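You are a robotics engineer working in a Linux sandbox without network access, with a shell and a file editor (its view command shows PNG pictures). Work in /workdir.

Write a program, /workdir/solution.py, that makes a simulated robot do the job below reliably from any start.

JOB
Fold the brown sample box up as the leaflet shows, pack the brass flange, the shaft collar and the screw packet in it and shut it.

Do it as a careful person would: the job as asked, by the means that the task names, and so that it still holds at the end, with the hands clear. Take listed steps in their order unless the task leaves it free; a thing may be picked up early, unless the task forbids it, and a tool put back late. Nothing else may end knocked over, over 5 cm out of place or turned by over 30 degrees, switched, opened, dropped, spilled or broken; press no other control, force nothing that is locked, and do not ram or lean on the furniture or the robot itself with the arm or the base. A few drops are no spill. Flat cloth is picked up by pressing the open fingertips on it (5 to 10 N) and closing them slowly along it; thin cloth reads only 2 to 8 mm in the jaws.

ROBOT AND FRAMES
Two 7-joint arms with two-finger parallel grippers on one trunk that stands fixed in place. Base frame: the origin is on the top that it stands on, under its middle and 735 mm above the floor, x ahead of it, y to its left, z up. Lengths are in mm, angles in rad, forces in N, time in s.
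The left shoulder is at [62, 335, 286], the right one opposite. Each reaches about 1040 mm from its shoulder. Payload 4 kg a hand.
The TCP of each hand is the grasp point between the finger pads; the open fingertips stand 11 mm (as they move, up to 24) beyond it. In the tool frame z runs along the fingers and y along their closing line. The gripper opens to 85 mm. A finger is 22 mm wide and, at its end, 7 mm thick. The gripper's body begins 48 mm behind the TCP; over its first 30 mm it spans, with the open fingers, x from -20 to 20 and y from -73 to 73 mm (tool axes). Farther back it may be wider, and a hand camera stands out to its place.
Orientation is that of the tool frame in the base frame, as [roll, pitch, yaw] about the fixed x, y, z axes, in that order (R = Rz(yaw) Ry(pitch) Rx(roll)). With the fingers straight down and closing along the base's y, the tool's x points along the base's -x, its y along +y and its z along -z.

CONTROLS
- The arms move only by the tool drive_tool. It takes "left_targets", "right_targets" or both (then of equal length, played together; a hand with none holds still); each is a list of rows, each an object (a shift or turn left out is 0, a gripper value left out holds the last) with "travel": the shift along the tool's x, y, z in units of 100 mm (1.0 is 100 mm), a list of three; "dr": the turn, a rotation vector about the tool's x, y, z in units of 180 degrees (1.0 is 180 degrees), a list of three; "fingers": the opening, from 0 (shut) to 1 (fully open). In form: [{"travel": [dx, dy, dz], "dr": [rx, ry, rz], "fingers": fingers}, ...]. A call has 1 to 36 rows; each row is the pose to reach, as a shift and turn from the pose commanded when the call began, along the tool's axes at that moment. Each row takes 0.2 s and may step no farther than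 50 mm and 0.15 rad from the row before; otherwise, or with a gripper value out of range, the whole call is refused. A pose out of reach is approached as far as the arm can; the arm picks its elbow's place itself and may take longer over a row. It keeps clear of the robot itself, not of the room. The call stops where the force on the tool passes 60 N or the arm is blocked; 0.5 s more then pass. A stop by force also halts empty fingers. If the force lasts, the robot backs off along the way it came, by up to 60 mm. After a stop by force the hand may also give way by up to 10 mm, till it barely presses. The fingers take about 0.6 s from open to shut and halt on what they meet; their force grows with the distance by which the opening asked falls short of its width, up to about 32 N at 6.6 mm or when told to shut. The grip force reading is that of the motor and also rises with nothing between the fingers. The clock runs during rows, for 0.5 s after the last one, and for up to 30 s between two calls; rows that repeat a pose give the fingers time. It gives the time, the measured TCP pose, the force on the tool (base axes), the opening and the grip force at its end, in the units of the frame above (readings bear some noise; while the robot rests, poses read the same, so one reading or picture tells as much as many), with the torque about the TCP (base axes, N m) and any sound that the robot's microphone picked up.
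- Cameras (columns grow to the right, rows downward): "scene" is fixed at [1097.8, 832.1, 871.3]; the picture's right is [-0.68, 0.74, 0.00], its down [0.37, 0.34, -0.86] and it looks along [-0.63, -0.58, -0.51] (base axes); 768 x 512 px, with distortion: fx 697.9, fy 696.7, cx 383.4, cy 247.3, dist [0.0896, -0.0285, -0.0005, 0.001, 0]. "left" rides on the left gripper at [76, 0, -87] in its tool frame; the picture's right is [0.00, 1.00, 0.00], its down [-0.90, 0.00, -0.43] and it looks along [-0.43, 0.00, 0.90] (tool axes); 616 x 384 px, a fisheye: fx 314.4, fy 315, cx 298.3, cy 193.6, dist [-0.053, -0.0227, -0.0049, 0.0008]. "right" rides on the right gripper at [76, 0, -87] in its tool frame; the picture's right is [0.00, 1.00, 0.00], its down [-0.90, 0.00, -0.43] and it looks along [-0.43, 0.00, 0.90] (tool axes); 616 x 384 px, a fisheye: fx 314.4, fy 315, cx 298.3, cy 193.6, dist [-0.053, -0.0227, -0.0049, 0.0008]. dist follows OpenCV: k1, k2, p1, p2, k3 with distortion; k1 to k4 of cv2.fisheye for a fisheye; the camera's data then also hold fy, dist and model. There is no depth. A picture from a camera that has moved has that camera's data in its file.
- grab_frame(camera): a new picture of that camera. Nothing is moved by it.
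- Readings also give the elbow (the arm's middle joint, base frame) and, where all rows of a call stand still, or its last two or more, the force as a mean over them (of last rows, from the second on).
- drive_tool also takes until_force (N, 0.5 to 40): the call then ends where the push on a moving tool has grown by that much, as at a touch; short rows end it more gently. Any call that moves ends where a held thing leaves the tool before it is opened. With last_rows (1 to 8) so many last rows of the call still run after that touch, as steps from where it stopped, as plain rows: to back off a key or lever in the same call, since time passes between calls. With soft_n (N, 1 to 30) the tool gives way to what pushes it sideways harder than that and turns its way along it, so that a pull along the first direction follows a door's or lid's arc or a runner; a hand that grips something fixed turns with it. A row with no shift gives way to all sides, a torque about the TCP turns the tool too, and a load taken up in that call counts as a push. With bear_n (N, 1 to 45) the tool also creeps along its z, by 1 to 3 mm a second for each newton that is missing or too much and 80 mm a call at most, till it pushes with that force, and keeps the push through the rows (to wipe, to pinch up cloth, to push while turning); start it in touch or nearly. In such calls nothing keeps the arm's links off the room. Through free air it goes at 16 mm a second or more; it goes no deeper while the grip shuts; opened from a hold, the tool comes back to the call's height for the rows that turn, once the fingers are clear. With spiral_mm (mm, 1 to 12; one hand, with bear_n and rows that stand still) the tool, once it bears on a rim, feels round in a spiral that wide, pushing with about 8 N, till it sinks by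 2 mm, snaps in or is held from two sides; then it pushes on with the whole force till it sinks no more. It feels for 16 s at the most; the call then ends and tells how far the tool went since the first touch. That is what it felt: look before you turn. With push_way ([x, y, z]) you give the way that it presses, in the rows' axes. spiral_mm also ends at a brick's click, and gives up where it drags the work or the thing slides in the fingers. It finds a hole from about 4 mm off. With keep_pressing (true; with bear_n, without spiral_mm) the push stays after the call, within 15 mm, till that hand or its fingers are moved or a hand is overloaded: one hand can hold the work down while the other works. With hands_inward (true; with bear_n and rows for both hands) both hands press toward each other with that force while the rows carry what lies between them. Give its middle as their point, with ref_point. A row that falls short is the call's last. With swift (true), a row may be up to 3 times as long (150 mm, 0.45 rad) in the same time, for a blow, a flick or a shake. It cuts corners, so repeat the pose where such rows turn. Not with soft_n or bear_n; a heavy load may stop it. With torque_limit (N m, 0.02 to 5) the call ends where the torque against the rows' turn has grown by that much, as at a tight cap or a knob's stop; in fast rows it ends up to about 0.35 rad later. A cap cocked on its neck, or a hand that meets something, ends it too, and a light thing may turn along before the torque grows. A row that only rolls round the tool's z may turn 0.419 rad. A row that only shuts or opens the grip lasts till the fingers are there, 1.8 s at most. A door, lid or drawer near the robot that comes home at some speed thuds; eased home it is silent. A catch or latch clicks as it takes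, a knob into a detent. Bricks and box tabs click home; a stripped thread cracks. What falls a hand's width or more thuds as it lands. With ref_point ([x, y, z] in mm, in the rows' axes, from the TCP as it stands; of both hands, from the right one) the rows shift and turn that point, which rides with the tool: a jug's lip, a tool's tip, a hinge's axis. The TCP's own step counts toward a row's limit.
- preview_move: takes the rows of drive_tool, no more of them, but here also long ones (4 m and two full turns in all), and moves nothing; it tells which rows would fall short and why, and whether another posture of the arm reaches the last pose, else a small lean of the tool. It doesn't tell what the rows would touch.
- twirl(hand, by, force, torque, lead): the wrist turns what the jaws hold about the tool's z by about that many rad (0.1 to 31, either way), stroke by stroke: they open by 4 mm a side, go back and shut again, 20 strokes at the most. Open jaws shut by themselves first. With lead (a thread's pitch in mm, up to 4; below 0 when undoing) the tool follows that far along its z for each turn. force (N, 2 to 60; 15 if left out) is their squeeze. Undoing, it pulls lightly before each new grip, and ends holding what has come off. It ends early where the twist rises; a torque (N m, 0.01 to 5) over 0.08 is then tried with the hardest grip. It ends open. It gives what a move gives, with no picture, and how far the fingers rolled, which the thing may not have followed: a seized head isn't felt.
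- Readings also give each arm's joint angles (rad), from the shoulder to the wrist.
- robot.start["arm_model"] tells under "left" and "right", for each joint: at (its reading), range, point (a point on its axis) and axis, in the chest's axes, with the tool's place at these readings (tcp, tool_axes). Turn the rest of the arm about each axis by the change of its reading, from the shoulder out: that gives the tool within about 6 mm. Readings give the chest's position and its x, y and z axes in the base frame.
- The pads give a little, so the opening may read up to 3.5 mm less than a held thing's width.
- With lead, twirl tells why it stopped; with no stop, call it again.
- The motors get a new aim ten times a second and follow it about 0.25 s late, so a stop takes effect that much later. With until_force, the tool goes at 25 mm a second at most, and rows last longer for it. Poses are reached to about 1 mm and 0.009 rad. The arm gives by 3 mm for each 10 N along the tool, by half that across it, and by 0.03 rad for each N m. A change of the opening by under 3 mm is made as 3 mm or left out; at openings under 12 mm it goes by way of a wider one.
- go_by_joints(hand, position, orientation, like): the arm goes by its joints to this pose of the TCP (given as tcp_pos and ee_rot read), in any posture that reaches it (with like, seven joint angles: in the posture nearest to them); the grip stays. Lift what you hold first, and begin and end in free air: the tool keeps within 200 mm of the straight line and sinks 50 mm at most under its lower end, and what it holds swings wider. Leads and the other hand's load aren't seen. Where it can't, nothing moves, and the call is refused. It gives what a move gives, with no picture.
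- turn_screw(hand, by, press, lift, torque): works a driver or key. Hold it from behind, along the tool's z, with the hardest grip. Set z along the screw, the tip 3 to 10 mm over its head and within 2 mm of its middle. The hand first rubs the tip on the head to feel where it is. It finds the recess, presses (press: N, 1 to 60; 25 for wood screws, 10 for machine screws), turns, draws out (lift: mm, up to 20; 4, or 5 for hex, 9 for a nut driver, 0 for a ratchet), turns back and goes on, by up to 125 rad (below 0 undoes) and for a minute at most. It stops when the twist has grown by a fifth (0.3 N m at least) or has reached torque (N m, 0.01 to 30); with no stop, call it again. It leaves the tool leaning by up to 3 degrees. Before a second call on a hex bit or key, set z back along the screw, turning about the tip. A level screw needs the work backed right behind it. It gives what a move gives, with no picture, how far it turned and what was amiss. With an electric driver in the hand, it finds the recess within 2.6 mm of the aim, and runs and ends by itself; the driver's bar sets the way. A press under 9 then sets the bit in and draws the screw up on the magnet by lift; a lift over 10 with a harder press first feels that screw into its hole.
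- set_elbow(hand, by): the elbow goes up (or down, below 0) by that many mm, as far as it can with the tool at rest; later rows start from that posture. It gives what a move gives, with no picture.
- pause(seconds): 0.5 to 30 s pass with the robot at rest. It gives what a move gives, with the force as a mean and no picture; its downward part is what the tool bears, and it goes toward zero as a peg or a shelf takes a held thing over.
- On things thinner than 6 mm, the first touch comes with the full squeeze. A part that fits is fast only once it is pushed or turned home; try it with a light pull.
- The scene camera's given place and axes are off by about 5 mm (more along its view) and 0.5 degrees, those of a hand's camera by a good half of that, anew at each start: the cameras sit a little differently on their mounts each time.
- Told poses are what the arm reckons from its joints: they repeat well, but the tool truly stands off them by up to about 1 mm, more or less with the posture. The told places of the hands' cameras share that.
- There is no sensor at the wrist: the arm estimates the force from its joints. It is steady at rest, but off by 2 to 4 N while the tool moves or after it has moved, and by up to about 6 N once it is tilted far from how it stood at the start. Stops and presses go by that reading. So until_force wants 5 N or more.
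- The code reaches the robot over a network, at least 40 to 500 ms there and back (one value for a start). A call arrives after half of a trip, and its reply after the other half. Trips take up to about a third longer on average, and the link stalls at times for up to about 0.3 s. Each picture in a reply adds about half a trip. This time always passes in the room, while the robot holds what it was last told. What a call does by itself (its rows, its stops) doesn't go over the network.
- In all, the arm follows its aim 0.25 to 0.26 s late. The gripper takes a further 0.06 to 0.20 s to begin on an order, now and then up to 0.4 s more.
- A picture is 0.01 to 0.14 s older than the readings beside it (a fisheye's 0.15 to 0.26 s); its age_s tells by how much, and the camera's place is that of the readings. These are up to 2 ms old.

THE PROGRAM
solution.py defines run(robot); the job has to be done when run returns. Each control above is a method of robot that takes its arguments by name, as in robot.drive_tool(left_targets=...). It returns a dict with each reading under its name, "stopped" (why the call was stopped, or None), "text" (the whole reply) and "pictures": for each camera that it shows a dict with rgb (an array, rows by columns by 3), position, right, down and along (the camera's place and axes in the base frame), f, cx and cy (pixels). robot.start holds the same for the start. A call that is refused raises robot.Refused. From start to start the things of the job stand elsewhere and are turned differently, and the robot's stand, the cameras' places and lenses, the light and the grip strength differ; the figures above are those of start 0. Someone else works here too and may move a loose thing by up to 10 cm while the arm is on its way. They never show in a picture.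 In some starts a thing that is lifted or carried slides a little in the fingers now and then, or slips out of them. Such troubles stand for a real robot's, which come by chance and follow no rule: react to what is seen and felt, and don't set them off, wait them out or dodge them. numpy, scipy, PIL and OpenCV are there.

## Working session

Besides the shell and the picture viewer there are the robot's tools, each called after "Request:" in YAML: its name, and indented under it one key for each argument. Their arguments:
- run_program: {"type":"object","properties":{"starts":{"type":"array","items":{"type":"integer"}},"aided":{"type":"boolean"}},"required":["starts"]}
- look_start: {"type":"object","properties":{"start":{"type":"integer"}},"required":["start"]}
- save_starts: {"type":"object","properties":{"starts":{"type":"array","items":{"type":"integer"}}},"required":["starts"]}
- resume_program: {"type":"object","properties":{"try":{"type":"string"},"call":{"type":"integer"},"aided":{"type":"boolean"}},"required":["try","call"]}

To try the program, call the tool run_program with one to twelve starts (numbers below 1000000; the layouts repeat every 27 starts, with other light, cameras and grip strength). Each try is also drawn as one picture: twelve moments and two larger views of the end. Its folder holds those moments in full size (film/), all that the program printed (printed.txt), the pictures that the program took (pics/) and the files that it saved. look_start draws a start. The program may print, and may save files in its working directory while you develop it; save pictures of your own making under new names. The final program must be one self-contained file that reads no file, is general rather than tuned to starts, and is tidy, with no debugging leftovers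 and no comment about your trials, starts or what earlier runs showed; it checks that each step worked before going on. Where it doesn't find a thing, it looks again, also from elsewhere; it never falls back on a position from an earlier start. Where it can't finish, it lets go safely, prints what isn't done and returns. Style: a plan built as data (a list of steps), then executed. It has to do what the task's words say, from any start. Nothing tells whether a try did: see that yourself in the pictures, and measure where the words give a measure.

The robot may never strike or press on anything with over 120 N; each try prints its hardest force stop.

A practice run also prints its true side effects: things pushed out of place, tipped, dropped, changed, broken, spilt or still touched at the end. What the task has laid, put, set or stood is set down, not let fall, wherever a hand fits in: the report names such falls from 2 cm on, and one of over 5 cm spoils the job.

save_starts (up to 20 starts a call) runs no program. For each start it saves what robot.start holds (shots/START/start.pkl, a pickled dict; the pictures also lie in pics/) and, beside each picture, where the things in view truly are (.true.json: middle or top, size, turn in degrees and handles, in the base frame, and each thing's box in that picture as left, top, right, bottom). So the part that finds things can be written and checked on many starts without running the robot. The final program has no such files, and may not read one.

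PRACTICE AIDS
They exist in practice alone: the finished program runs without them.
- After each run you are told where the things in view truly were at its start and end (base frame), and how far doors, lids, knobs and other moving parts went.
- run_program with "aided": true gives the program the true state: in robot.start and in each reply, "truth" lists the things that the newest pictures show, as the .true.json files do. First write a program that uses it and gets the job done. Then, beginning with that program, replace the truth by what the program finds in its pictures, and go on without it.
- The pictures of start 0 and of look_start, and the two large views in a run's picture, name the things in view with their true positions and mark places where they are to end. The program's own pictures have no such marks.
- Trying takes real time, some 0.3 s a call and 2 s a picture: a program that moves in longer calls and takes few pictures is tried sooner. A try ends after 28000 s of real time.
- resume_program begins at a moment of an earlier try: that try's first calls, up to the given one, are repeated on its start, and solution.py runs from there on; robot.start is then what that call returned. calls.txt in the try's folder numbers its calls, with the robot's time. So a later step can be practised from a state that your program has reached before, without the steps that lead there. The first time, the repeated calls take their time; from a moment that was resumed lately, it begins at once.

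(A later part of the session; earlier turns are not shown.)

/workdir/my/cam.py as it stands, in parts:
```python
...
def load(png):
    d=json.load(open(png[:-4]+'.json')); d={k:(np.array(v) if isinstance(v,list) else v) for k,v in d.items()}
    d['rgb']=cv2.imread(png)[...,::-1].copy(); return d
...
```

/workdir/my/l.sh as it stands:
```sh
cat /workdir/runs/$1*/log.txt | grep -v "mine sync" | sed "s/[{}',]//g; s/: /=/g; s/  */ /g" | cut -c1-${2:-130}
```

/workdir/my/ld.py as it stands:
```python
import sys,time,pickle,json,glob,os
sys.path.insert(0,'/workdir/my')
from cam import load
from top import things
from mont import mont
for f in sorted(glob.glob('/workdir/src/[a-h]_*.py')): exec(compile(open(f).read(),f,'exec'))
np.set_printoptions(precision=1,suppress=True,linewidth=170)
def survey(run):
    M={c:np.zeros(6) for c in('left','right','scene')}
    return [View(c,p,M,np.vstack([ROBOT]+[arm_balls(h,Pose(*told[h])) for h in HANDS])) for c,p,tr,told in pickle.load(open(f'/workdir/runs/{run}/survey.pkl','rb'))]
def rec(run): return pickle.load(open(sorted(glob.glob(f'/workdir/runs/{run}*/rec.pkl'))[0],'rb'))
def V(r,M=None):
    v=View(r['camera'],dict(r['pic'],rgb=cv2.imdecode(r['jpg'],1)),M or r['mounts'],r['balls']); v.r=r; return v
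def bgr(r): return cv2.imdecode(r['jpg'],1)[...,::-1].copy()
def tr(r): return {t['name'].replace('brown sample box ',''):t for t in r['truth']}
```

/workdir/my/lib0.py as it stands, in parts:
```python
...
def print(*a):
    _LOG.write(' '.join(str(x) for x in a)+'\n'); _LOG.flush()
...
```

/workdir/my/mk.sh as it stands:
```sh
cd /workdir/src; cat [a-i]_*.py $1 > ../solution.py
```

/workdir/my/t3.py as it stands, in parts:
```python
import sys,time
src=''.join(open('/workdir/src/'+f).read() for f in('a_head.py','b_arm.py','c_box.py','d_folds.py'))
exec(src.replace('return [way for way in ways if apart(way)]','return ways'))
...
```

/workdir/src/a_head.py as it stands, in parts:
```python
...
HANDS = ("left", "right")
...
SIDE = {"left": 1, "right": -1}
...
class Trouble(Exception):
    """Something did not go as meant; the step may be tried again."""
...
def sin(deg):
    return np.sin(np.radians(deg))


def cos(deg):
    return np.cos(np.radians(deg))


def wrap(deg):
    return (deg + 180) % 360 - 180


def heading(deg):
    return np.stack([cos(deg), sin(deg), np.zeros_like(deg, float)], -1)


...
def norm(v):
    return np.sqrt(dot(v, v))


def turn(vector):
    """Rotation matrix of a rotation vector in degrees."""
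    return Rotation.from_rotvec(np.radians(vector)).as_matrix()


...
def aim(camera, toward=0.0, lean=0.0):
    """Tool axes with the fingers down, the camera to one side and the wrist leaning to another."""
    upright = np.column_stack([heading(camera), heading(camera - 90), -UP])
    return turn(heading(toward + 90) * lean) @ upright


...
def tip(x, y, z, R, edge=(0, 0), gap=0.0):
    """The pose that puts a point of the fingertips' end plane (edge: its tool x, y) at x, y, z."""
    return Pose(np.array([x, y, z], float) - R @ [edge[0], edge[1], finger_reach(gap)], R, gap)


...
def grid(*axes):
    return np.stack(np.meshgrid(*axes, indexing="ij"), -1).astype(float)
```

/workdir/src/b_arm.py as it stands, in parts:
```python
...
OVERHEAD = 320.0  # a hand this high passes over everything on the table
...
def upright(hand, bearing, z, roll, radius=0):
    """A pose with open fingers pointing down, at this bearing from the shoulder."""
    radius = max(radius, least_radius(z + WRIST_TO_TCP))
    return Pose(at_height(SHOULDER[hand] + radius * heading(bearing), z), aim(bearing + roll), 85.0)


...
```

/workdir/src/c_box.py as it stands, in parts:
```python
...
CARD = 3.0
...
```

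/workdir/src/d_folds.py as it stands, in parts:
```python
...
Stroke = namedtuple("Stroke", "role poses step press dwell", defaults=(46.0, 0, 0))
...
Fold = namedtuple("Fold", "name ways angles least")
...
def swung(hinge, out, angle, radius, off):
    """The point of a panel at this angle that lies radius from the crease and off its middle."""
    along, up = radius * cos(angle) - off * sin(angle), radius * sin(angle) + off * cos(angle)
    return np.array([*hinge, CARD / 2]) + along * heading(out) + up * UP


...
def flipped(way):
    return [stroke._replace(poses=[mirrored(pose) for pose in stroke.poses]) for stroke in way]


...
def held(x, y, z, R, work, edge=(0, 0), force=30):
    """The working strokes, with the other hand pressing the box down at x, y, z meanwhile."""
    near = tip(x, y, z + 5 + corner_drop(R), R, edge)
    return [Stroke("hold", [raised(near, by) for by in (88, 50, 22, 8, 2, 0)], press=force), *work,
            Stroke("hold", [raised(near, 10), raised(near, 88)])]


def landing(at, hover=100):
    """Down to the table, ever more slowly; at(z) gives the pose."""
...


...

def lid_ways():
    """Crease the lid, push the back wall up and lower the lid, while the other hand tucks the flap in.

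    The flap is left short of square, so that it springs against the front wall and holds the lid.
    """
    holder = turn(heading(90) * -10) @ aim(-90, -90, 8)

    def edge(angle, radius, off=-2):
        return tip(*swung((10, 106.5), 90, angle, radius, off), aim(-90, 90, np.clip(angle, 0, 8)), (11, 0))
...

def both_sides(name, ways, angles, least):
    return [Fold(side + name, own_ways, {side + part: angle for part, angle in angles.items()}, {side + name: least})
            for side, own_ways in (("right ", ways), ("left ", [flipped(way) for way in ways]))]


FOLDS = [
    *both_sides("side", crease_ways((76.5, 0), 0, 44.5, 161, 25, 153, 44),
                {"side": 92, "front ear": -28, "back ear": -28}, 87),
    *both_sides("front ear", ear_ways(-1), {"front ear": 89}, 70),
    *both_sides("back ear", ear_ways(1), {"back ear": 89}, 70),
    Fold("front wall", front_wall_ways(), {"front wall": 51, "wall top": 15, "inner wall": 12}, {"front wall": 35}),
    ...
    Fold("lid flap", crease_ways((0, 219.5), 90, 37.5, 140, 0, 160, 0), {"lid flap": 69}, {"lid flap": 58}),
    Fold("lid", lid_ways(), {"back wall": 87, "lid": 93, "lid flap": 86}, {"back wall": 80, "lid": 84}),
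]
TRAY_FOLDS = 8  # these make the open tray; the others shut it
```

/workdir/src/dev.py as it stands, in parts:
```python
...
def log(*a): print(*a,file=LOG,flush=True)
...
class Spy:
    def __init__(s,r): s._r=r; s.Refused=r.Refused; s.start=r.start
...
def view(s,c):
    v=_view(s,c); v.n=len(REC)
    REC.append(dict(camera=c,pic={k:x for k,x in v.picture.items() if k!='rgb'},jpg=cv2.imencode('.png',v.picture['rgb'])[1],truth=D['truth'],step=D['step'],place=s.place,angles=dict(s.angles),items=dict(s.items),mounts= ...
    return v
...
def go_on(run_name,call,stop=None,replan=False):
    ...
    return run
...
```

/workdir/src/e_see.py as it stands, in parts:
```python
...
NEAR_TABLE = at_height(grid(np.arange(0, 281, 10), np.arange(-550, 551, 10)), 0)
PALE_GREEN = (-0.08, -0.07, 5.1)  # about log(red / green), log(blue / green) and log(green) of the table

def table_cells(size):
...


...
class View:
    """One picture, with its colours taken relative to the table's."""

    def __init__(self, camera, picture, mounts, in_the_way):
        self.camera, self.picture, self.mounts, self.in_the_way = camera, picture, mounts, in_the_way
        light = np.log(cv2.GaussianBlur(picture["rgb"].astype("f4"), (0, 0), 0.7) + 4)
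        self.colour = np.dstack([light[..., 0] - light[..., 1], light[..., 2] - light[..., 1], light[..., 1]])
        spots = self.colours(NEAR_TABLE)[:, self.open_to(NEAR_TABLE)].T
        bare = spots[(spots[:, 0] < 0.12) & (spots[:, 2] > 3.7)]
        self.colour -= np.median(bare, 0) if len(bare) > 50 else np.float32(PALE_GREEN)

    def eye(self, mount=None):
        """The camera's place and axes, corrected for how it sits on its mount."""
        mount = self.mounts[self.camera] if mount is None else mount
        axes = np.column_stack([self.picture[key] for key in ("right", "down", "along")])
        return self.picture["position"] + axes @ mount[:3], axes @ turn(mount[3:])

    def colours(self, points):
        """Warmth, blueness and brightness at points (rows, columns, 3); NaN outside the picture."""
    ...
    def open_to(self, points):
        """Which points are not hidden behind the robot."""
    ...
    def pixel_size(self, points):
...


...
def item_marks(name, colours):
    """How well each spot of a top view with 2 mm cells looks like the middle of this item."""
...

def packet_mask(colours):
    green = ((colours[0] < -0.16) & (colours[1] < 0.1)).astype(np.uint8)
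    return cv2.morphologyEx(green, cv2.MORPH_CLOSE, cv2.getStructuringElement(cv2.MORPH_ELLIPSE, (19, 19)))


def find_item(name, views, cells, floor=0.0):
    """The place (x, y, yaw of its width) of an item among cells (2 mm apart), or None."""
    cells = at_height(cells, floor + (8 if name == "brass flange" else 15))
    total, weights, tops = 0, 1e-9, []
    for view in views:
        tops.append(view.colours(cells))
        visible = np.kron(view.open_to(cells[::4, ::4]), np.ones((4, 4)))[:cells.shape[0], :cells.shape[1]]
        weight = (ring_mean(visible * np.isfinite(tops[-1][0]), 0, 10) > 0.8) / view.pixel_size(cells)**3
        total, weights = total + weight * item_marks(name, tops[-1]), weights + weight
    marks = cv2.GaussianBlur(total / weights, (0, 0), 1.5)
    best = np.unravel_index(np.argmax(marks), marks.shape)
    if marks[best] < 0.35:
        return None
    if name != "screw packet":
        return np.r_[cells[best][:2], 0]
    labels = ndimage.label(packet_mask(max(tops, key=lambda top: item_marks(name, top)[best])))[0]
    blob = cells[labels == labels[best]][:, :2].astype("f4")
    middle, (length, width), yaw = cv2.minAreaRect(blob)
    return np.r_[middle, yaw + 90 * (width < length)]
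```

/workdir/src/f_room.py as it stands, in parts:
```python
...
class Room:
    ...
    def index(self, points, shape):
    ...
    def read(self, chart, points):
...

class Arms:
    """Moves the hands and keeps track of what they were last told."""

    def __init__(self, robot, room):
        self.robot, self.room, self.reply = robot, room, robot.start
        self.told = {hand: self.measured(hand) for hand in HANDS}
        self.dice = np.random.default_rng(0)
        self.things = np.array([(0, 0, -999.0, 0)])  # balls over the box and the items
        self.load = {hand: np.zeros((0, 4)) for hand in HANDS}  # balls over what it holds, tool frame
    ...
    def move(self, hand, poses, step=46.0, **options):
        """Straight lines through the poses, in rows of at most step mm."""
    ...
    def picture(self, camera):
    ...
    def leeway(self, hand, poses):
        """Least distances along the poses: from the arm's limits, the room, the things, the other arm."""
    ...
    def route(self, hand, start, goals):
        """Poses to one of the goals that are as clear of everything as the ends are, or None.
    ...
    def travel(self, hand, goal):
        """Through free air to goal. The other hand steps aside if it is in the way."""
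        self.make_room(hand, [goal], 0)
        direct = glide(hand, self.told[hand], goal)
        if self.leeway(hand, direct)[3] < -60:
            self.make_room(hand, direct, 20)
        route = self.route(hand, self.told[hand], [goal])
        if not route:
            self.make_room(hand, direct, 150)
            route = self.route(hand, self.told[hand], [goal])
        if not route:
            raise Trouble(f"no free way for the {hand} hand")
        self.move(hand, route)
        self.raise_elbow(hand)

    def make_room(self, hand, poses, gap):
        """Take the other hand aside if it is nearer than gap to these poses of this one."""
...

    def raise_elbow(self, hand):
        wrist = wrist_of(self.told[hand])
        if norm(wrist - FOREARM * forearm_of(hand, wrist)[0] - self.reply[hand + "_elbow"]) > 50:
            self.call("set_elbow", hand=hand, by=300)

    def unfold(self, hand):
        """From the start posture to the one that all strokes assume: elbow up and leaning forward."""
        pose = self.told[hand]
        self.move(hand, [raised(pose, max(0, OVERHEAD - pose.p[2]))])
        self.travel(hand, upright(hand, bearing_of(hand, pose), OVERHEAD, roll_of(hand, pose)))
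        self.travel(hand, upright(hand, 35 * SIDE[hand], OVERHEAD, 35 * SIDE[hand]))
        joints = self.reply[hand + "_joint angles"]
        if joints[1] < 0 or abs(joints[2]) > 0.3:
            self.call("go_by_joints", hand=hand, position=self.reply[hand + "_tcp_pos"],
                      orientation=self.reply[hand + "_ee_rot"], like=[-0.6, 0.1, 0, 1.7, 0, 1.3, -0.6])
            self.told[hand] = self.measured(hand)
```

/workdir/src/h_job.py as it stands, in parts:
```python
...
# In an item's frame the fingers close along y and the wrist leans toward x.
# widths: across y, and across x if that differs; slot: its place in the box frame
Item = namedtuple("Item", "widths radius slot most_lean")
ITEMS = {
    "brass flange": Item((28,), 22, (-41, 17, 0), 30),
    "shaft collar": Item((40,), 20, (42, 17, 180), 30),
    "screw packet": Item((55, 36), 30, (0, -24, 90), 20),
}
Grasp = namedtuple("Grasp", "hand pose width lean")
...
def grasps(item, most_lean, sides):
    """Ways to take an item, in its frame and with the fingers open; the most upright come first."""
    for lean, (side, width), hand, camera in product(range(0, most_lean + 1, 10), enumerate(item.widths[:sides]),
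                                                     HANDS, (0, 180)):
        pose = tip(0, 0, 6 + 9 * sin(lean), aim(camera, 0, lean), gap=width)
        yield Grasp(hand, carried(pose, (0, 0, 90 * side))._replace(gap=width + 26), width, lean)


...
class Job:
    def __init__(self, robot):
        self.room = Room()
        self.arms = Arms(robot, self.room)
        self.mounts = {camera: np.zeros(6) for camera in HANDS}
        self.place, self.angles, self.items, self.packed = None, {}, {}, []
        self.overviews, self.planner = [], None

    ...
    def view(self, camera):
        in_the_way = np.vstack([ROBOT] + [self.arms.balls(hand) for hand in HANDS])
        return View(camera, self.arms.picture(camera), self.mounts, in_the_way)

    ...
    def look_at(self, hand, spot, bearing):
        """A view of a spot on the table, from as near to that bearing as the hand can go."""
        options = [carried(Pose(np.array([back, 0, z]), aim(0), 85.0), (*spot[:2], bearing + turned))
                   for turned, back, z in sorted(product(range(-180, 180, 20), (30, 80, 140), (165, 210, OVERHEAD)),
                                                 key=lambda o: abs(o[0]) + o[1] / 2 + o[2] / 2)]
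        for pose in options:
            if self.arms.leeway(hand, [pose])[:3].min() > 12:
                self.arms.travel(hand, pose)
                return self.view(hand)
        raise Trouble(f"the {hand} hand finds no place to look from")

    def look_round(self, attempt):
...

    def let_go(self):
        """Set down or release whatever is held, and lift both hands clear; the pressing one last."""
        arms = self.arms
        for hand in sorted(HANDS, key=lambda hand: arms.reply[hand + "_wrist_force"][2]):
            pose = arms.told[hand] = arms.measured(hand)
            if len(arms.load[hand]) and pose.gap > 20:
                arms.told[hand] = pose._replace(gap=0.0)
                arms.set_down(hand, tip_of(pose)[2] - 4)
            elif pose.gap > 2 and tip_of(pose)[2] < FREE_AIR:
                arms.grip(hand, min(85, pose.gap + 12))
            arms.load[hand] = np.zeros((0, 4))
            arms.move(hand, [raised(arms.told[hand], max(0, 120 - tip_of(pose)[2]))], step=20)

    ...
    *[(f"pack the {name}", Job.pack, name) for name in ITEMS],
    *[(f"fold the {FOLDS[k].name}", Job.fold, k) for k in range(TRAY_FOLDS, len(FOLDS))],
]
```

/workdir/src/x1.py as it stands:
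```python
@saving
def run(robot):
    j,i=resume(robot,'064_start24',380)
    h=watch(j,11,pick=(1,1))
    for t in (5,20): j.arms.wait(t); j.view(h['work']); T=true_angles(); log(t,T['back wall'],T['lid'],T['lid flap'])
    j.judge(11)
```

View /workdir/my/a.png

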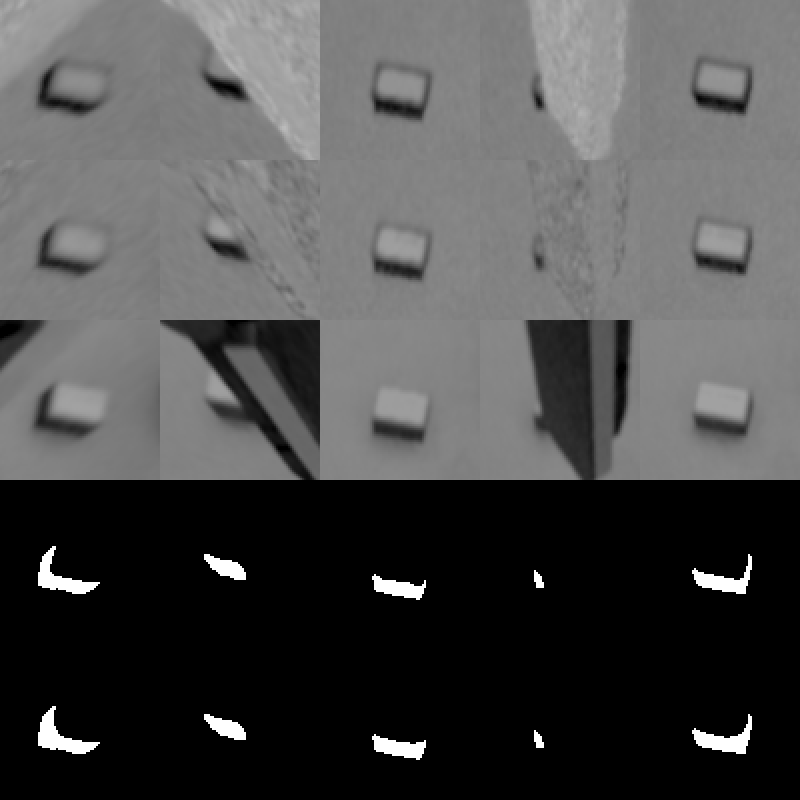

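```bash
cd /workdir/src; python - <<'E'
import re
s=open('e_see.py').read()
old=s[s.index('    def __init__(self, camera, picture, mounts, in_the_way):'):s.index('    def eye(self')]
new='''    def __init__(self, camera, picture, mounts, tints, in_the_way):
        self.camera, self.picture, self.mounts, self.in_the_way = camera, picture, mounts, in_the_way
        light = np.log(cv2.GaussianBlur(picture["rgb"].astype("f4"), (0, 0), 0.7) + 4)
        self.colour = np.dstack([light[..., 0] - light[..., 1], light[..., 2] - light[..., 1], light[..., 1]])
        spots = self.colours(NEAR_TABLE)[:, self.open_to(NEAR_TABLE)].T
        spots = spots[(spots[:, 0] < 0.12) & (spots[:, 2] > 3.9)]
        if camera not in tints and len(spots) > 400:
            greyness = spots[:, 0] + spots[:, 1]
            tints[camera] = np.median(spots[greyness < np.percentile(greyness, 30) + 0.04], 0)
        tint = tints.get(camera, PALE_GREEN)
        bare = spots[norm(spots[:, :2] - tint[:2]) < 0.05]
        self.colour -= np.median(bare, 0) if len(bare) > 50 else tint

'''
s=s.replace(old,new)
s=s.replace('''PALE_GREEN = (-0.08, -0.07, 5.1)  # about''','''PALE_GREEN = np.float32([-0.08, -0.07, 5.1])  # about''')
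old=s[s.index('def packet_mask'):s.index('def find_item')]
new='''def packet_mask(colours):
    """Green, and the white of a label next to it."""
    warm, blue, bright = colours
    green = ((warm < -0.16) & (blue < 0.1)).astype("u1")
    label = (blue > 0.04) & (bright > 0.2) & (ndimage.distance_transform_edt(green == 0) < 17)
    return cv2.morphologyEx(green | label, cv2.MORPH_CLOSE, cv2.getStructuringElement(cv2.MORPH_ELLIPSE, (19, 19)))


'''
s=s.replace(old,new)
s=s.replace('''    labels = ndimage.label(packet_mask(max(tops, key=lambda top: item_marks(name, top)[best])))[0]
    blob = cells[labels == labels[best]][:, :2].astype("f4")
''','''    mask = packet_mask(max(tops, key=lambda top: item_marks(name, top)[best]))
    blob = cells[(mask > 0) & (norm(cells - cells[best]) < 37)][:, :2].astype("f4")
''')
open('e_see.py','w').write(s)
s=open('h_job.py').read()
s=s.replace("self.overviews, self.planner = [], None","self.tints, self.overviews, self.planner = {}, [], None")
s=s.replace("self.mounts, in_the_way)","self.mounts, self.tints, in_the_way)")
open('h_job.py','w').write(s)
s=open('../my/ld.py').read()
s=s.replace("View(c,p,M,np","View(c,p,M,TT,np").replace("    M={c:","    TT={}; M={c:")
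s=s.replace("def rec(run): return pickle.load(open(sorted(glob.glob(f'/workdir/runs/{run}*/rec.pkl'))[0],'rb'))",
"""def rec(run):
    R=pickle.load(open(sorted(glob.glob(f'/workdir/runs/{run}*/rec.pkl'))[0],'rb')); T={}
    for r in R: r['tints']=r.get('tints') or T
    if R and R[0]['step'].startswith('find the'): [V(r) for r in R[:2]]
    return R""")
s=s.replace("M or r['mounts'],r['balls'])","M or r['mounts'],r['tints'],r['balls'])")
open('../my/ld.py','w').write(s)
s=open('dev.py').read()
s=s.replace("balls=v.in_the_way,","balls=v.in_the_way,tints=dict(s.tints),")
open('dev.py','w').write(s)
E
cd ../my; cat > t17.py <<'E'
import sys; A=sys.argv[1:]; sys.argv=sys.argv[:1]
exec(open('/workdir/my/ld.py').read())
for d in sorted(sum([glob.glob(f'/workdir/runs/{a}*/rec.pkl') for a in A],[])):
    run=d.split('/')[-2]; R=rec(run+'/../'+run[:-1]) if 0 else pickle.load(open(d,'rb')); T={}
    if len(R)<4: continue
    for r in R: r['tints']=T
    views=[V(r) for r in R[:4]]; out=run
    truth={k:v for r in R[:4] for k,v in tr(r).items()}
    for n in ITEMS:
        f=find_item(n,views,table_cells(2)); t=truth.get(n)
        out+=f" | {n[6:9]} "+('None' if f is None else '?' if t is None else str((f[:2]-t['centre'][:2]).astype(int))+(' %.0f'%(wrap(2*(f[2]-t['yaw']+90))/2) if 'pack' in n else ''))
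    errs=[]
    for i,r in enumerate(R[4:],4):
        t=tr(r).get('screw packet')
        if t and ('pack' in r['step'] or i%3==0):
            v=V(r); c=np.array(t['centre'])
            if v.pixel_size(c)<1.2 and v.open_to(c[None])[0] and np.isfinite(v.colours(c[None,None])).all():
                f=find_item('screw packet',[v],grid(*[np.arange(x-150,x+150,2) for x in c[:2]]))
                errs.append(f'{i}:None' if f is None else '%d:%.0f/%.0f'%(i,norm(f[:2]-c[:2]),wrap(2*(f[2]-t['yaw']+90))/2))
    print(out,{k:v.round(2).tolist() for k,v in T.items()} if 0 else '',' '.join(errs),flush=True)
E
time python t17.py 053 064 063
```

```text
053_start0 | fla [3 3] | col [2 2] | pac [5 7] -1  6:9/-10
053_start1 | fla [ 6 -2] | col [ 2 -1] | pac [0 3] 0  6:3/1 12:6/0 15:11/1 18:3/0
053_start24 | fla [-1 -1] | col [-2 -3] | pac [ 3 -2] -0  12:1/0
053_start3 | fla [-1  2] | col [-5  1] | pac [-1  3] -1  9:2/-0
053_start5 | fla [4 0] | col [ 1 -2] | pac [1 0] -1  12:7/-3 27:20/4
053_start9 | fla [6 0] | col [2 2] | pac [1 5] 2  6:3/1 9:2/0
064_start13 | fla [2 1] | col [-1  1] | pac [4 0] -1  9:1/-0 72:1/-0
064_start2 | fla [ 0 -2] | col [-4 -3] | pac [13  0] 0  
064_start22 | fla [16  0] | col [5 4] | pac [9 3] -1  
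064_start23 | fla [ 4 -3] | col [2 0] | pac [4 0] 1  12:5/-0 15:5/-0 45:10/-0 63:5/-0 67:2/-0 69:1/1 72:None 75:6/13 78:None 81:1/1 93:2/1 96:None 99:1/1 102:None 105:1/1 108:6/0
064_start24 | fla [-1 -3] | col [-2 -3] | pac [ 4 -2] -0  12:2/-0 15:8/-9 57:14/5 70:4/-0 77:2/-0 79:2/2 87:4/2 90:1/1 93:0/-0 96:1/-0 102:3/1 105:1/-1 108:7/1 111:0/0 114:None 117:6/-0 120:None
064_start7 | fla [5 1] | col [3 0] | pac [4 0] -0  15:9/0 18:10/-0 62:7/1 70:3/0 72:2/-0 75:2/10 78:1/1 81:2/1 90:10/1 93:1/-0 96:5/0 99:5/0 105:1/-0 108:3/-0 111:2/-0 114:1/-0
real	0m16.522s
user	0m15.891s
sys	0m1.183s
```

```bash
cd /workdir/src; python - <<'E'
s=open('e_see.py').read()
s=s.replace('floor + (8 if name == "brass flange" else 15)','floor + (15 if name == "shaft collar" else 9)')
open('e_see.py','w').write(s)
s=open('h_job.py').read()
s=s.replace('''# widths: across y, and across x if that differs; slot: its place in the box frame
Item = namedtuple("Item", "widths radius slot most_lean")
ITEMS = {
    "brass flange": Item((28,), 22, (-41, 17, 0), 30),
    "shaft collar": Item((40,), 20, (42, 17, 180), 30),
    "screw packet": Item((55, 36), 30, (0, -24, 90), 20),
}''','''# widths: across y, and across x if that differs; low: how far down the fingertips may go;
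# slot: its place in the box frame
Item = namedtuple("Item", "widths radius low slot most_lean")
ITEMS = {
    "brass flange": Item((28,), 22, 9, (-41, 17, 0), 30),
    "shaft collar": Item((40,), 20, 6, (42, 17, 180), 30),
    "screw packet": Item((55, 36), 30, 6, (0, -24, 90), 20),
}''')
s=s.replace('''        pose = tip(0, 0, 6 + 9 * sin(lean), aim(camera, 0, lean), gap=width)
''','''        corner = (7 * cos(camera) * min(1, lean / 20), 0)
        pose = tip(0, 0, item.low + 4 * sin(lean), aim(camera, 0, lean), corner, width)
''')
s=s.replace('''        for pose in options:
            if self.arms.leeway(hand, [pose])[:3].min() > 12:
                self.arms.travel(hand, pose)
                return self.view(hand)
        raise Trouble(f"the {hand} hand finds no place to look from")
''','''        pose = next((pose for pose in options if self.arms.leeway(hand, [pose])[:3].min() > 12), None)
        if pose:
            self.arms.travel(hand, pose)
        return self.view(hand)
''')
open('h_job.py','w').write(s)
open('x1.py','w').write("run=go_on('064_start24',380,replan=True)\n")
E
cd ..; sh my/mk.sh "dev.py x1.py"; python -c "import solution" ; rm -f log.txt; cd my; python t17.py 064 | cut -c1-200
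```

```text
064_start13 | fla [4 1] | col [-1  1] | pac [0 0] 1  9:3/-1 72:3/-0
064_start2 | fla [ 0 -2] | col [-4 -3] | pac [7 0] -0  
064_start22 | fla [16  0] | col [5 4] | pac [ 6 -4] -1  
064_start23 | fla [ 4 -3] | col [2 0] | pac [0 0] 1  12:2/-0 15:2/-0 45:2/-0 63:3/1 67:2/-0 69:4/1 72:None 75:5/-10 78:None 81:3/-1 93:3/1 96:None 99:3/1 102:None 105:4/1 108:6/0
064_start24 | fla [ 1 -3] | col [-2 -3] | pac [0 0] -0  12:1/0 15:5/-4 57:7/-0 70:1/0 77:1/0 79:5/2 87:5/2 90:4/1 93:6/-1 96:7/-1 102:4/1 105:3/-0 108:6/2 111:2/1 114:None 117:5/0 120:None
064_start7 | fla [7 1] | col [3 0] | pac [0 2] 4  15:2/-0 18:3/-1 62:2/1 70:2/0 72:4/-0 75:5/10 78:2/1 81:1/1 90:6/2 93:3/-0 96:3/0 99:5/0 105:3/-0 108:4/-0 111:2/0 114:4/-1
```

Request:
resume_program:
  try: "064_start24"
  call: 380
  aided: true

```text
start 24: the program ran to its end; ended at 945 s after 45 calls; force stops 0; side effects: none; picture: runs/070_start24/film.png
truly, at the start (base frame, mm): brown sample box middle [193.0, 45.0, 2.0], turned 78.0 degrees; brass flange middle [331.0, -127.0, 9.0], turned -163.0 degrees; brown sample box inside top [191.0, 46.0, 3.0], turned 78.0 degrees; shaft collar middle [108.0, -179.0, 9.0], turned -173.0 degrees; screw packet middle [186.0, 287.0, 9.0], turned -5.0 degrees; brown sample box right front ear middle [298.0, 124.0, 2.0], turned to -0.0 degrees (shut 90.0, open 0.0); brown sample box inner wall middle [325.0, 17.0, 2.0], turned to 0.0 degrees (shut 90.0, open 0.0); brown sample box left front ear middle [257.0, -70.0, 2.0], turned to -0.0 degrees (shut 90.0, open 0.0); brown sample box wall top middle [300.0, 22.0, 2.0], turned to -0.0 degrees (shut 90.0, open 0.0); brown sample box front wall middle [275.0, 28.0, 2.0], turned to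 -0.0 degrees (shut 90.0, open 0.0); brown sample box right side middle [213.0, 142.0, 2.0], turned to -0.0 degrees (shut 90.0, open 0.0); brown sample box left side middle [172.0, -52.0, 2.0], turned to -0.0 degrees (shut 90.0, open 0.0)
truly, at the end (base frame, mm): brown sample box middle [299.0, 142.0, 2.0], turned 166.0 degrees; brown sample box inside top [299.0, 140.0, 3.0], turned 166.0 degrees; brown sample box wall top middle [313.0, 199.0, 46.0], turned to 93.1 degrees (shut 90.0, open 0.0); brown sample box front wall middle [314.0, 202.0, 24.0], turned to 89.4 degrees (shut 90.0, open 0.0); brown sample box lid flap middle [311.0, 190.0, 27.0], turned to 86.2 degrees (shut 90.0, open 0.0); brown sample box inner wall middle [312.0, 195.0, 24.0], turned to 86.0 degrees (shut 90.0, open 0.0); brown sample box lid middle [298.0, 135.0, 46.0], turned to 93.4 degrees (shut 90.0, open 0.0); brown sample box left side middle [373.0, 124.0, 24.0], turned to 91.7 degrees (shut 90.0, open 0.0); brown sample box right lid wing middle [228.0, 154.0, 29.0], turned to 89.6 degrees (shut 90.0, open 0.0); brown sample box right side middle [225.0, 159.0, 24.0], turned to 91.6 degrees (shut 90.0, open 0.0); brown sample box back wall middle [285.0, 81.0, 24.0], turned to 87.2 degrees (shut 90.0, open 0.0)
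truly, parts that move: brown sample box right front ear turns from 90 (shut) to 0 (open) degrees: -0 at the start, -0 to -0 on the way, -0 at the end; brown sample box inner wall turns from 90 (shut) to 0 (open) degrees: 0 at the start, 0 to 86 on the way, 86 at the end; brown sample box left front ear turns from 90 (shut) to 0 (open) degrees: -0 at the start, -0 to -0 on the way, -0 at the end; brown sample box wall top turns from 90 (shut) to 0 (open) degrees: -0 at the start, -0 to 93.3 on the way, 93.1 at the end; brown sample box front wall turns from 90 (shut) to 0 (open) degrees: -0 at the start, -0 to 90.4 on the way, 89.4 at the end; brown sample box right side turns from 90 (shut) to 0 (open) degrees: -0 at the start, -0 to 91.6 on the way, 91.6 at the end; brown sample box left side turns from 90 (shut) to 0 (open) degrees: -0 at the start, -0 to 91.7 on the way, 91.7 at the end; brown sample box back wall turns from 90 (shut) to 0 (open) degrees: 0 at the start, 0 to 87.2 on the way, 87.2 at the end
The box is folded, packed and shut.
```

```bash
cd /workdir; sh my/l.sh 070 170
```

```text
fold the lid [call 380 t=0 real=3]
 slide 380 right -76 n=11 -> [300. 140. 170.]
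 loc 384 v0 [298. -59.4 169.7] err [-1. 0.6 -0.3] moved 1.2 151/2/0.29
 loc 399 v2 [299.3 140.6 169.9] err [ 0.3 0.6 -0.1] moved 0.9 329/1/0.30
 way 399 0 right margin 26
 loc 404 v4 [299.6 140.4 169.3] err [ 0.6 0.4 -0.7] moved 1.4 189/0/0.30
 loc 425 v7 [299.6 142.1 166.4] err [0.6 0.1 0.4] moved 7.4 208/6/0.40 208/6/0.40
 true rfe=89 iw=86 wt=93 rs=91 fw=89 rbe=89 lfe=89 bw=87 ls=91 rlw=89 lbe=87 l=93 llw=91 lf=86 
 mine rs=90 rfe=89 rbe=90 ls=91 lfe=90 lbe=90 fw=88 wt=92 iw=88 rlw=91 llw=94 lf=86 bw=88 l=93 fmax 32
```

View /workdir/runs/070_start24/film.png

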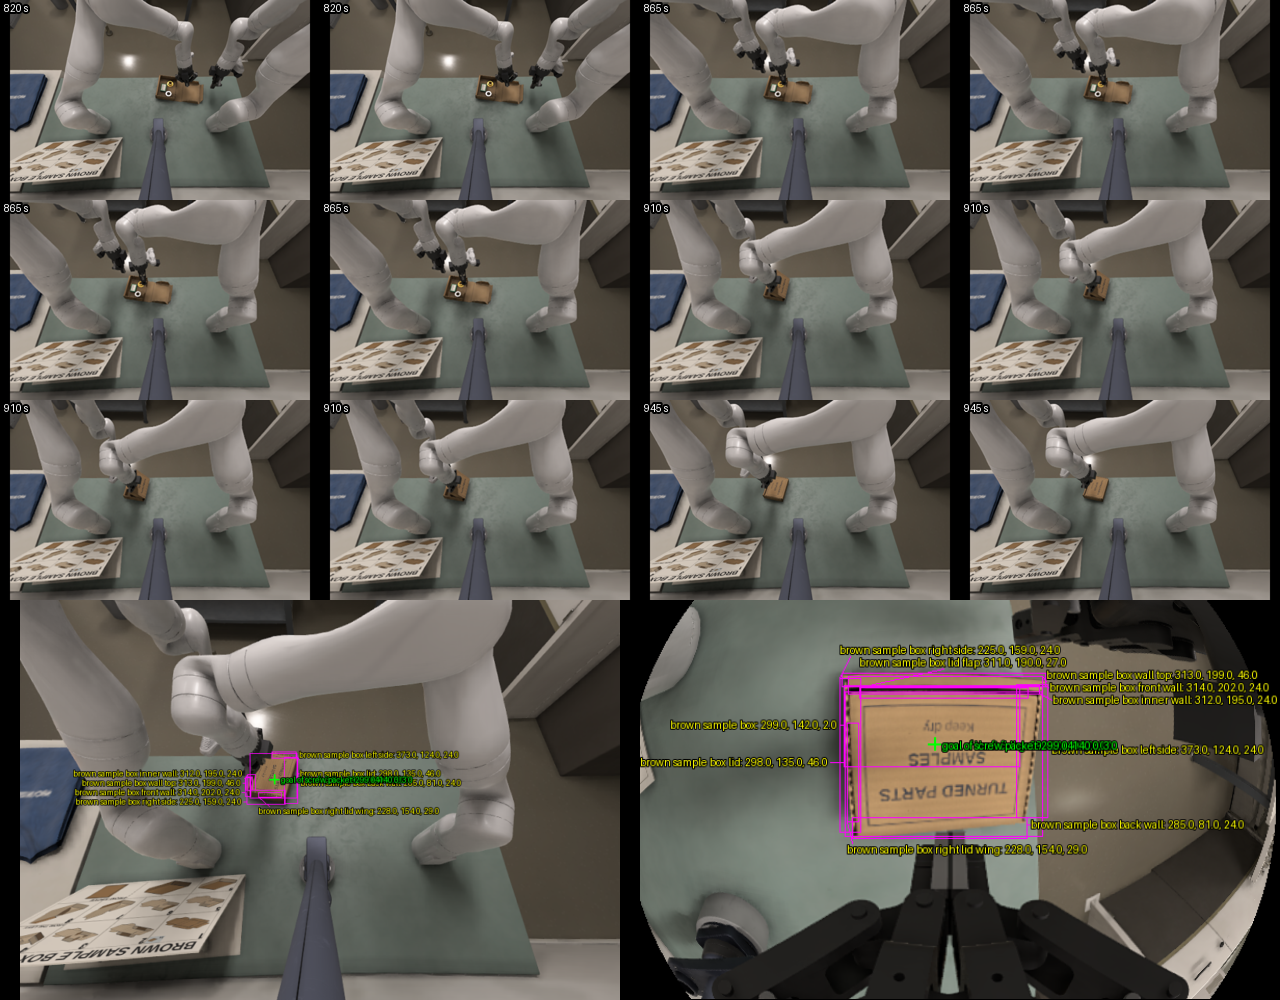

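```bash
cd /workdir; for r in 064_start24 064_start7 064_start23 065 066 067; do echo == $r; cat runs/$r*/log.txt | grep -v "mine sync" | sed "s/[{}',]//g; s/: /=/g; s/  */ /g" | tail -9 | cut -c1-150; done; sed -n 1,60p runs/064_start24/log.txt >/dev/null
```

```text
== 064_start24
 loc 380 v97 [298.7 -60.4 169.8] err [-0.3 -0.4 -0.2] moved 1.1 183/0/0.32 182/1/0.31
 true rfe=89 iw=85 wt=93 rs=91 fw=89 rbe=87 lfe=89 ls=90 rlw=91 lbe=87 llw=91 lf=69 
 mine rs=91 rfe=89 rbe=89 ls=91 lfe=90 lbe=90 fw=88 wt=92 iw=88 rlw=92 llw=93 lf=70 fmax 33
fold the lid [call 380 t=820 real=790]
 way 380 1 right margin 27
 loc 385 v99 [298.1 -59.8 169.7] err [-0.9 0.2 -0.3] moved 0.8 175/11/0.32
 true rfe=89 iw=86 wt=93 rs=91 fw=89 rbe=88 lfe=89 bw=54 ls=90 rlw=89 lbe=87 l=61 llw=87 lf=23 
 mine rs=92 rfe=89 rbe=89 ls=90 lfe=90 lbe=90 fw=88 wt=92 iw=88 rlw=91 llw=93 lf=72 fmax 26
 TROUBLE 428 the box is not to be seen
== 064_start7
 true rfe=89 rs=91 iw=86 wt=93 fw=89 rbe=86 lfe=89 ls=90 lbe=87 rlw=91 llw=89 lf=68 
 mine rs=91 rfe=90 rbe=89 ls=88 lfe=86 lbe=89 fw=89 wt=92 iw=88 rlw=91 llw=89 lf=71 fmax 34
fold the lid [call 397 t=748 real=709]
 way 397 1 right margin 10
 loc 401 v102 [ 260.4 -40.1 -179.8] err [ 0.4 -0.1 0.2] moved 1.2 87/2/0.40
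 loc 416 v105 [ 264.7 -51.2 -158.3] err [-0.3 -0.2 -0.3] moved 54.9 0/156/14.68 124/10/0.63
 true rfe=89 rs=91 iw=86 wt=92 fw=89 rbe=86 bw=65 lfe=89 ls=90 lbe=88 l=61 rlw=89 llw=88 lf=19 
 mine rs=92 rfe=90 rbe=89 ls=88 lfe=86 lbe=89 fw=90 wt=92 iw=88 rlw=92 llw=89 lf=100 bw=60 l=68 fmax 24
 TROUBLE 416 the back wall stands at 60 degrees only
== 064_start23
 loc 351 v87 [298.6 -59.7 169.9] err [-1.4 -0.7 -0.1] moved 0.8 154/1/0.46 158/2/0.42
 true lfe=89 rfe=89 rs=91 rbe=88 wt=93 fw=89 iw=85 rlw=93 ls=90 lbe=88 llw=93 lf=69 
 mine rs=92 rfe=90 rbe=91 ls=90 lfe=74 lbe=91 fw=91 wt=92 iw=88 rlw=95 llw=96 lf=72 fmax 32
fold the lid [call 351 t=853 real=764]
 way 351 1 right margin 27
 loc 356 v89 [298.8 -59.9 170.3] err [-1.2 -0.9 0.3] moved 0.8 137/4/0.36
 true lfe=89 rfe=89 rs=91 rbe=88 wt=93 fw=89 iw=85 bw=52 rlw=92 ls=89 lbe=88 l=60 llw=89 lf=24 
 mine rs=92 rfe=90 rbe=91 ls=90 lfe=74 lbe=91 fw=91 wt=92 iw=88 rlw=95 llw=96 lf=71 fmax 24
 TROUBLE 400 the box is not to be seen
== 065
#401 s5w v6 [-31 18 94] F [1 2 2] o0 l=63
#403 s5w v7 [-31 13 83] F [3 2 3] o0 l=68
#405 s5w v8 [-31 11 80] F [ 2 11 22] o0 fw=89 l=70 lf=64
#407 s5w v9 [-30 -1 54] F [2 1 4] o0 bw=87 l=90 lf=22 |=[ 309 -77 -174]
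#409 s5w v10 [-30 -2 50] F [ 3 6 11] o0 bw=88 l=91 lf=-2
#411 s5w v11 [-29 -3 47] F [ 2 4 16] o0 lbe=90 l=93 lf=-43
#413 s5w v12 [-30 -2 43] F [ 1 3 13] o0 bw=87 lbe=89 l=96 lf=-65
#416 s6w v13 [-30 27 125] F [ 2 -1 0] o0 lbe=88 l=60 lf=-12 |=[ 310 -77 -174]
#418 s7h v14 [ 40 -64 120] F [ 1 -1 -1] o0 bw=72
== 066
#419 s5w v13 [-30 14 81] F [0 3 3] o0 fw=90 bw=84 l=70 lf=89
#421 s5w v14 [-29 7 72] F [2 4 2] o0 bw=85 l=77 lf=97
#423 s5w v15 [-29 2 62] F [2 3 2] o0 bw=86 l=84 lf=94 |=[301 -62 170]
#425 s5w v16 [-29 1 54] F [2 5 6] o0 bw=87 l=89 lf=95
#427 s5w v17 [-29 0 50] F [3 2 4] o0 fw=91 rlw=89 l=93 lf=87
#429 s5w v18 [-30 0 46] F [2 1 2] o0 l=96 lf=84
#432 s6w v19 [-30 30 132] F [1 1 1] o0 rbe=89 l=92 lf=88
#434 s7h v20 [ 31 -62 128] F [2 1 1] o0 fw=89 bw=65 rlw=90 lbe=88 l=61 lf=82 |=[302 -62 170]
rfe=90 iw=86 wt=93 rs=92 fw=89 rbe=89 lfe=90 bw=65 ls=90 rlw=90 lbe=88 l=61 llw=89 lf=82
== 067
#415 s9w v13 [-30 9 72] F [1 3 4] o0 bw=88 l=74 lf=73 |=[302 -71 178]
#417 s9w v14 [-30 8 69] F [ 2 7 14] o0 l=75 lf=75
#419 s10h v15 [ 32 -97 88] F [ 2 -1 2] o0 rbe=90 bw=89 lbe=90 l=79 lf=66
#421 s11w v16 [-31 1 49] F [ 1 6 14] o0 bw=91 l=88 lf=-1 |=[303 -69 179]
#424 s12w v17 [-30 31 131] F [0 1 0] o0 bw=67 lbe=88 l=60 lf=20 |=[303 -68 179]
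5 66.4 60.1 19.8
10 66.4 60.1 19.9
20 66.4 60.1 19.9
30 66.3 60.1 19.9
```

```bash
cd /workdir/src; python - <<'E'
s=open('d_folds.py').read()
old=s[s.index('def lid_ways():'):s.index('def both_sides')]
new='''def on_front_wall(y, z):
    return tip(-32, y, z, turn(heading(90) * -10) @ aim(-90, -90, 8), (-11, 0))


def tray_held(work):
    return held(-32, -53, 48, on_front_wall(0, 0).R, work, (-11, 0))


def lid_crease_ways():
    """Hook the lid under its flap and swing it upright; the stiffer back wall stays down."""
    def edge(angle, radius, off=-2):
        return tip(*swung((10, 106.5), 90, angle, radius, off), aim(-90, 90, np.clip(angle, 0, 8)), (11, 0))

    way = tray_held([landing(lambda z: edge(0, np.interp(z, (0, 12), (121, 135)), z - CARD / 2)),
                     Stroke("work", [edge(0, 114), edge(1.5, 111.5)]
                            + [edge(a, 111) for a in (4, 8, 14, *range(20, 91, 10), 97)], dwell=10),
                     Stroke("work", [edge(a, 111.5) for a in (85, 70, 55, 45)] + [edge(33, 130), edge(50, 175)])])
    return [way, flipped(way)]


def lid_ways():
    """Push the back wall up and lower the lid, while the other hand tucks the flap in.

    The flap is left short of square, so that it springs against the front wall and holds the lid.
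    """
    def behind(y, z):
        """Leaning so far aside that the camera passes the flap."""
        return tip(56, y, z, aim(-90, 0, 21), (11, 0))

    def on_top(y, z):
        return tip(30, y, z, aim(-90, 0, 15), (11, 0))

    raising = [Stroke("work", [behind(215, z) for z in (130, 70, 30, 8)]),
               Stroke("work", [behind(170, 8), behind(140, 11), behind(120, 14), behind(109, 14)]
                      + [behind(58 + 45 * cos(a), 14 + 45 * sin(a)) for a in range(10, 71, 10)]
                      + [behind(65, 57), behind(60, 57)], dwell=10),
               Stroke("work", [behind(62, 72), on_top(35, 102), on_top(5, 124)])]
    shutting = [Stroke("hold", [on_front_wall(-53, 58), on_front_wall(-75, 100)]),
                Stroke("hold", [on_front_wall(-100, 64)]),
                Stroke("work", [on_top(2, 102), on_top(1, 90), on_top(0, 82), on_top(0, 78)]),
                Stroke("hold", [on_front_wall(-80, 62), on_front_wall(-62, 55), on_front_wall(-48, 53)], step=7),
                Stroke("work", [on_top(-2, 72), on_top(-4, 64)]),
                Stroke("hold", [on_front_wall(-75, 58), on_front_wall(-85, 100)]),
                Stroke("work", [on_top(-8, 56), on_top(-10, 51), on_top(-10, 48.5)], dwell=20),
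                Stroke("work", [on_top(-10, 54), on_top(-10, 64), on_top(-10, 170)], dwell=5)]
    way = tray_held(raising)[:-1] + shutting
    return [way, flipped(way)]


'''
s=s.replace(old,new)
s=s.replace('''    Fold("lid", lid_ways()''','''    Fold("lid's crease", lid_crease_ways(), {"lid": 48}, {"lid": 35}),
    Fold("lid", lid_ways()''')
open('d_folds.py','w').write(s)
s=open('h_job.py').read()
s=s.replace('''    def let_go(self):''','''    def stand_back(self):
        for hand in HANDS:
            self.arms.travel(hand, upright(hand, 35 * SIDE[hand], OVERHEAD, 35 * SIDE[hand]))

    def let_go(self):''')
s=s.replace('''range(TRAY_FOLDS, len(FOLDS))],
''','''range(TRAY_FOLDS, len(FOLDS))],
    ("take the hands away", Job.stand_back),
''')
open('h_job.py','w').write(s)
E
cd ..; sh my/mk.sh; cd my; python t5.py 24 2 | cut -c1-400; (python mock.py 0 15 > /tmp/m1.txt & python mock.py 18 5 > /tmp/m2.txt; wait; cat /tmp/m1.txt /tmp/m2.txt)
```

```text
24 [193.  45.  78.] 25 s
 rs 27; [ right 4 [220 -20 110]] ls 35; rfe 25; lfe 18; [ right 7 [220 -20 170]] rbe 16; lbe 19; fw 30; iw 34; rlw 35; llw 35; [ right 10 [ 240  160 -180]] lf 15; lc 15; l 14;
2 [ 140.  100. -108.] 20 s
 [ None 2 [ 160   80 -110]] ls 15; [ right 6 [ 260  160 -140]] rs 13; rfe 20; [ right 5 [ 280  160 -180]] lfe 16; rbe 21; lbe 16; fw 12; iw 15; rlw 7; [ right 9 [ 120  120 -110]] llw 31; lf 20; lc 22; l 14;
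0: <col r lean20 [ 240 -540]> <fla r lean30 [ 140 -540]> drag slide [ 220 -160 -180] slide [220 -40 170] <fla r lean10 box> (2s) <col r lean0 box> (2s) <pac l lean40 [220 100]> (2s) <pac l lean0 box> slide [ 240  160 -180] | high 31 286 2158 83 45s
15: <col l lean40 [420 340]> <fla l lean40 [ 220 -160]> drag drag drag drag drag drag slide [ 240  160 -130] slide [ 280  160 -180] <fla l lean0 box> <col l lean10 box> <pac l lean0 box> slide [ 120  120 -110] !! fold the lid's crease no free way for the left hand | high 32 295 2076 83 71s
18: <col l lean0 [400 340]> <fla l lean20 [ 40 160]> <pac r lean40 [ 160 -540]> (7s) drag (8s) drag drag slide [260  60  20] <fla l lean20 box> <col l lean0 box> <pac r lean10 box> (8s) slide [120 -80 -50] (7s) (3s) (2s) | high 309 296 2255 84 80s
5: <fla r lean10 [ 240 -440]> <pac l lean20 [240 500]> drag slide [220  20  70] slide [220  20  10] <fla r lean10 box> <col r lean30 box> <pac l lean10 box> slide [ 240 -160    0] | high 29 274 1947 81 37s
```

```bash
cd /workdir/my; V=1 python mock.py 15 | tail -8 | cut -c1-330
```

```text
   FAIL right load 0 [236  77 100] b81 r378 roll-11 lean21 [ 74 122  82  45] -> [ 389 -450  296] b-20 r351 roll-11 lean0 [ 15  14 503 287] direct [ 15 -75  78 -15] other [365  30 103] 7.3s

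   FAIL left load 0 [365  30 103] b-53 r464 roll33 lean13 [52 44 67 45] -> [ 49 112 142] b-106 r266 roll-95 lean13 [29 38 89 26] direct [ 29  16  65 -89] other [236  77 100] 8.2s

   FAIL right load 0 [236  77 100] b81 r378 roll-11 lean21 [ 74 122  82  45] -> [ 389 -450  296] b-20 r351 roll-11 lean0 [ 15  14 503 287] direct [ 15 -75  78 -15] other [365  30 103] 7.3s

   FAIL left load 0 [365  30 103] b-53 r464 roll33 lean13 [52 44 67 45] -> [ 49 112 142] b-106 r266 roll-95 lean13 [29 38 89 26] direct [ 29  16  65 -89] other [236  77 100] 7.0s
 !! fold the lid's crease no free way for the left hand | high 32 295 2076 83 50s
```

```bash
cd /workdir/src; python - <<'E'
s=open('f_room.py').read()
s=s.replace('''            self.make_room(hand, direct, 150)
''','''            self.retire()
''')
s=s.replace('''    def raise_elbow(self''','''    def retire(self):
        """Take the empty hands high up to their own sides; whichever is free to go goes first."""
        for hand in HANDS * 2:
            if not len(self.load[hand]) and norm(self.told[hand].p - AT_EASE[hand].p) > 20:
                self.move(hand, self.route(hand, self.told[hand], [AT_EASE[hand]]) or [])

    def raise_elbow(self''')
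s=s.replace("self.travel(hand, upright(hand, 35 * SIDE[hand], OVERHEAD, 35 * SIDE[hand]))","self.travel(hand, AT_EASE[hand])")
s=s.replace('''class Arms:''','''AT_EASE = {hand: upright(hand, 35 * SIDE[hand], OVERHEAD, 35 * SIDE[hand]) for hand in HANDS}


class Arms:''')
open('f_room.py','w').write(s)
s=open('h_job.py').read()
s=s.replace("self.arms.travel(hand, upright(hand, 35 * SIDE[hand], OVERHEAD, 35 * SIDE[hand]))","self.arms.travel(hand, AT_EASE[hand])")
open('h_job.py','w').write(s)
E
cd ../my; (python mock.py 15 2 12 22 26 1 3 4 6 7 8 > /tmp/m1.txt & python mock.py 9 10 11 13 14 16 17 19 20 21 23 24 25 > /tmp/m2.txt; wait; cat /tmp/m1.txt /tmp/m2.txt | sed 's/ slide \[[^]]*\]/ s/g; s/<[^>]*box>//g; s/ ([0-9]*s)//g' | cut -c1-220)
```

```text
15: <col l lean40 [420 340]> <fla l lean40 [ 220 -160]> drag drag drag drag drag drag s s    s | high 32 329 2411 91 40s
2: <col l lean10 [420 340]> <fla l lean40 [ 120 -100]> drag s s    s | high 32 286 2239 81 64s
12: <fla l lean0 [320 180]> <col l lean20 [220 180]> drag drag drag s   <pac r lean30 [ 400 -220]>  s | high 306 294 2194 84 50s
22: <col l lean10 [400 340]> drag s    s | high 63 256 2022 76 49s
26: <col l lean20 [420 340]> <fla l lean30 [ 20 200]> s    s | high 32 257 2071 76 54s
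1: <col r lean10 [ 240 -200]> <pac l lean20 [240 500]> drag s s    s | high 33 276 2001 81 43s
3: <pac l lean20 [240 500]> <fla r lean20 [ 240 -280]> s s    s | high 31 268 1906 79 39s
4: <col r lean10 [ 240 -220]> drag s s    s | high 31 265 1892 79 40s
6: <fla r lean0 [ 220 -540]> <col r lean30 [ 220 -360]> s s    s | high 28 270 1923 79 45s
7: <col r lean10 [ 240 -220]> <pac l lean30 [240 500]> drag s s    s | high 33 273 1988 81 50s
8: <fla r lean10 [ 240 -460]> <pac l lean10 [240 220]> <col r lean30 [ 160 -520]> s s    s | high 28 279 2032 81 52s
9: <pac l lean30 [240 500]> <fla r lean10 [ 240 -220]> drag s s    s | high 28 275 1897 81 39s
10: <fla r lean30 [ 220 -540]> <col r lean40 [ 120 -540]> s s    s | high 31 267 1959 79 38s
11: <pac l lean40 [240 500]> drag s s    s | high 31 266 1963 79 36s
13: <pac l lean40 [240 500]> <fla r lean10 [ 240 -220]> s s    s | high 30 268 1955 79 27s
14: <fla r lean10 [ 240 -440]> <col r lean10 [ 240 -540]> s s   <pac l lean40 [240 120]>  s | high 28 279 1903 81 38s
16: <fla r lean20 [ 120 -180]> drag drag s   !! pack the shaft collar no free way for the right hand | high 31 173 1266 52 47s
17: <col r lean10 [ 240 -220]> <pac l lean30 [240 500]> drag s s    s | high 32 277 1951 81 28s
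19: <col r lean20 [ 240 -540]> <fla r lean40 [ 140 -540]> drag drag drag s s    s | high 32 294 2238 85 41s
20: <fla r lean10 [ 240 -440]> <col r lean20 [ 240 -540]> <pac l lean30 [220 240]> s s    s | high 28 280 1906 81 40s
21: <col r lean0 [ 240 -540]> <pac l lean30 [240 500]> drag s s    s | high 30 275 1975 81 44s
23: <fla r lean30 [ 220 -360]> <col r lean20 [ 240 -460]> s s    s | high 31 266 1823 79 42s
24: <fla r lean0 [ 240 -540]> <col r lean20 [ 220 -360]> s s    s | high 28 266 1815 79 47s
25: <col r lean40 [ 220 -360]> <fla l lean20 [100 160]> s s    s | high 31 267 1780 79 48s
```

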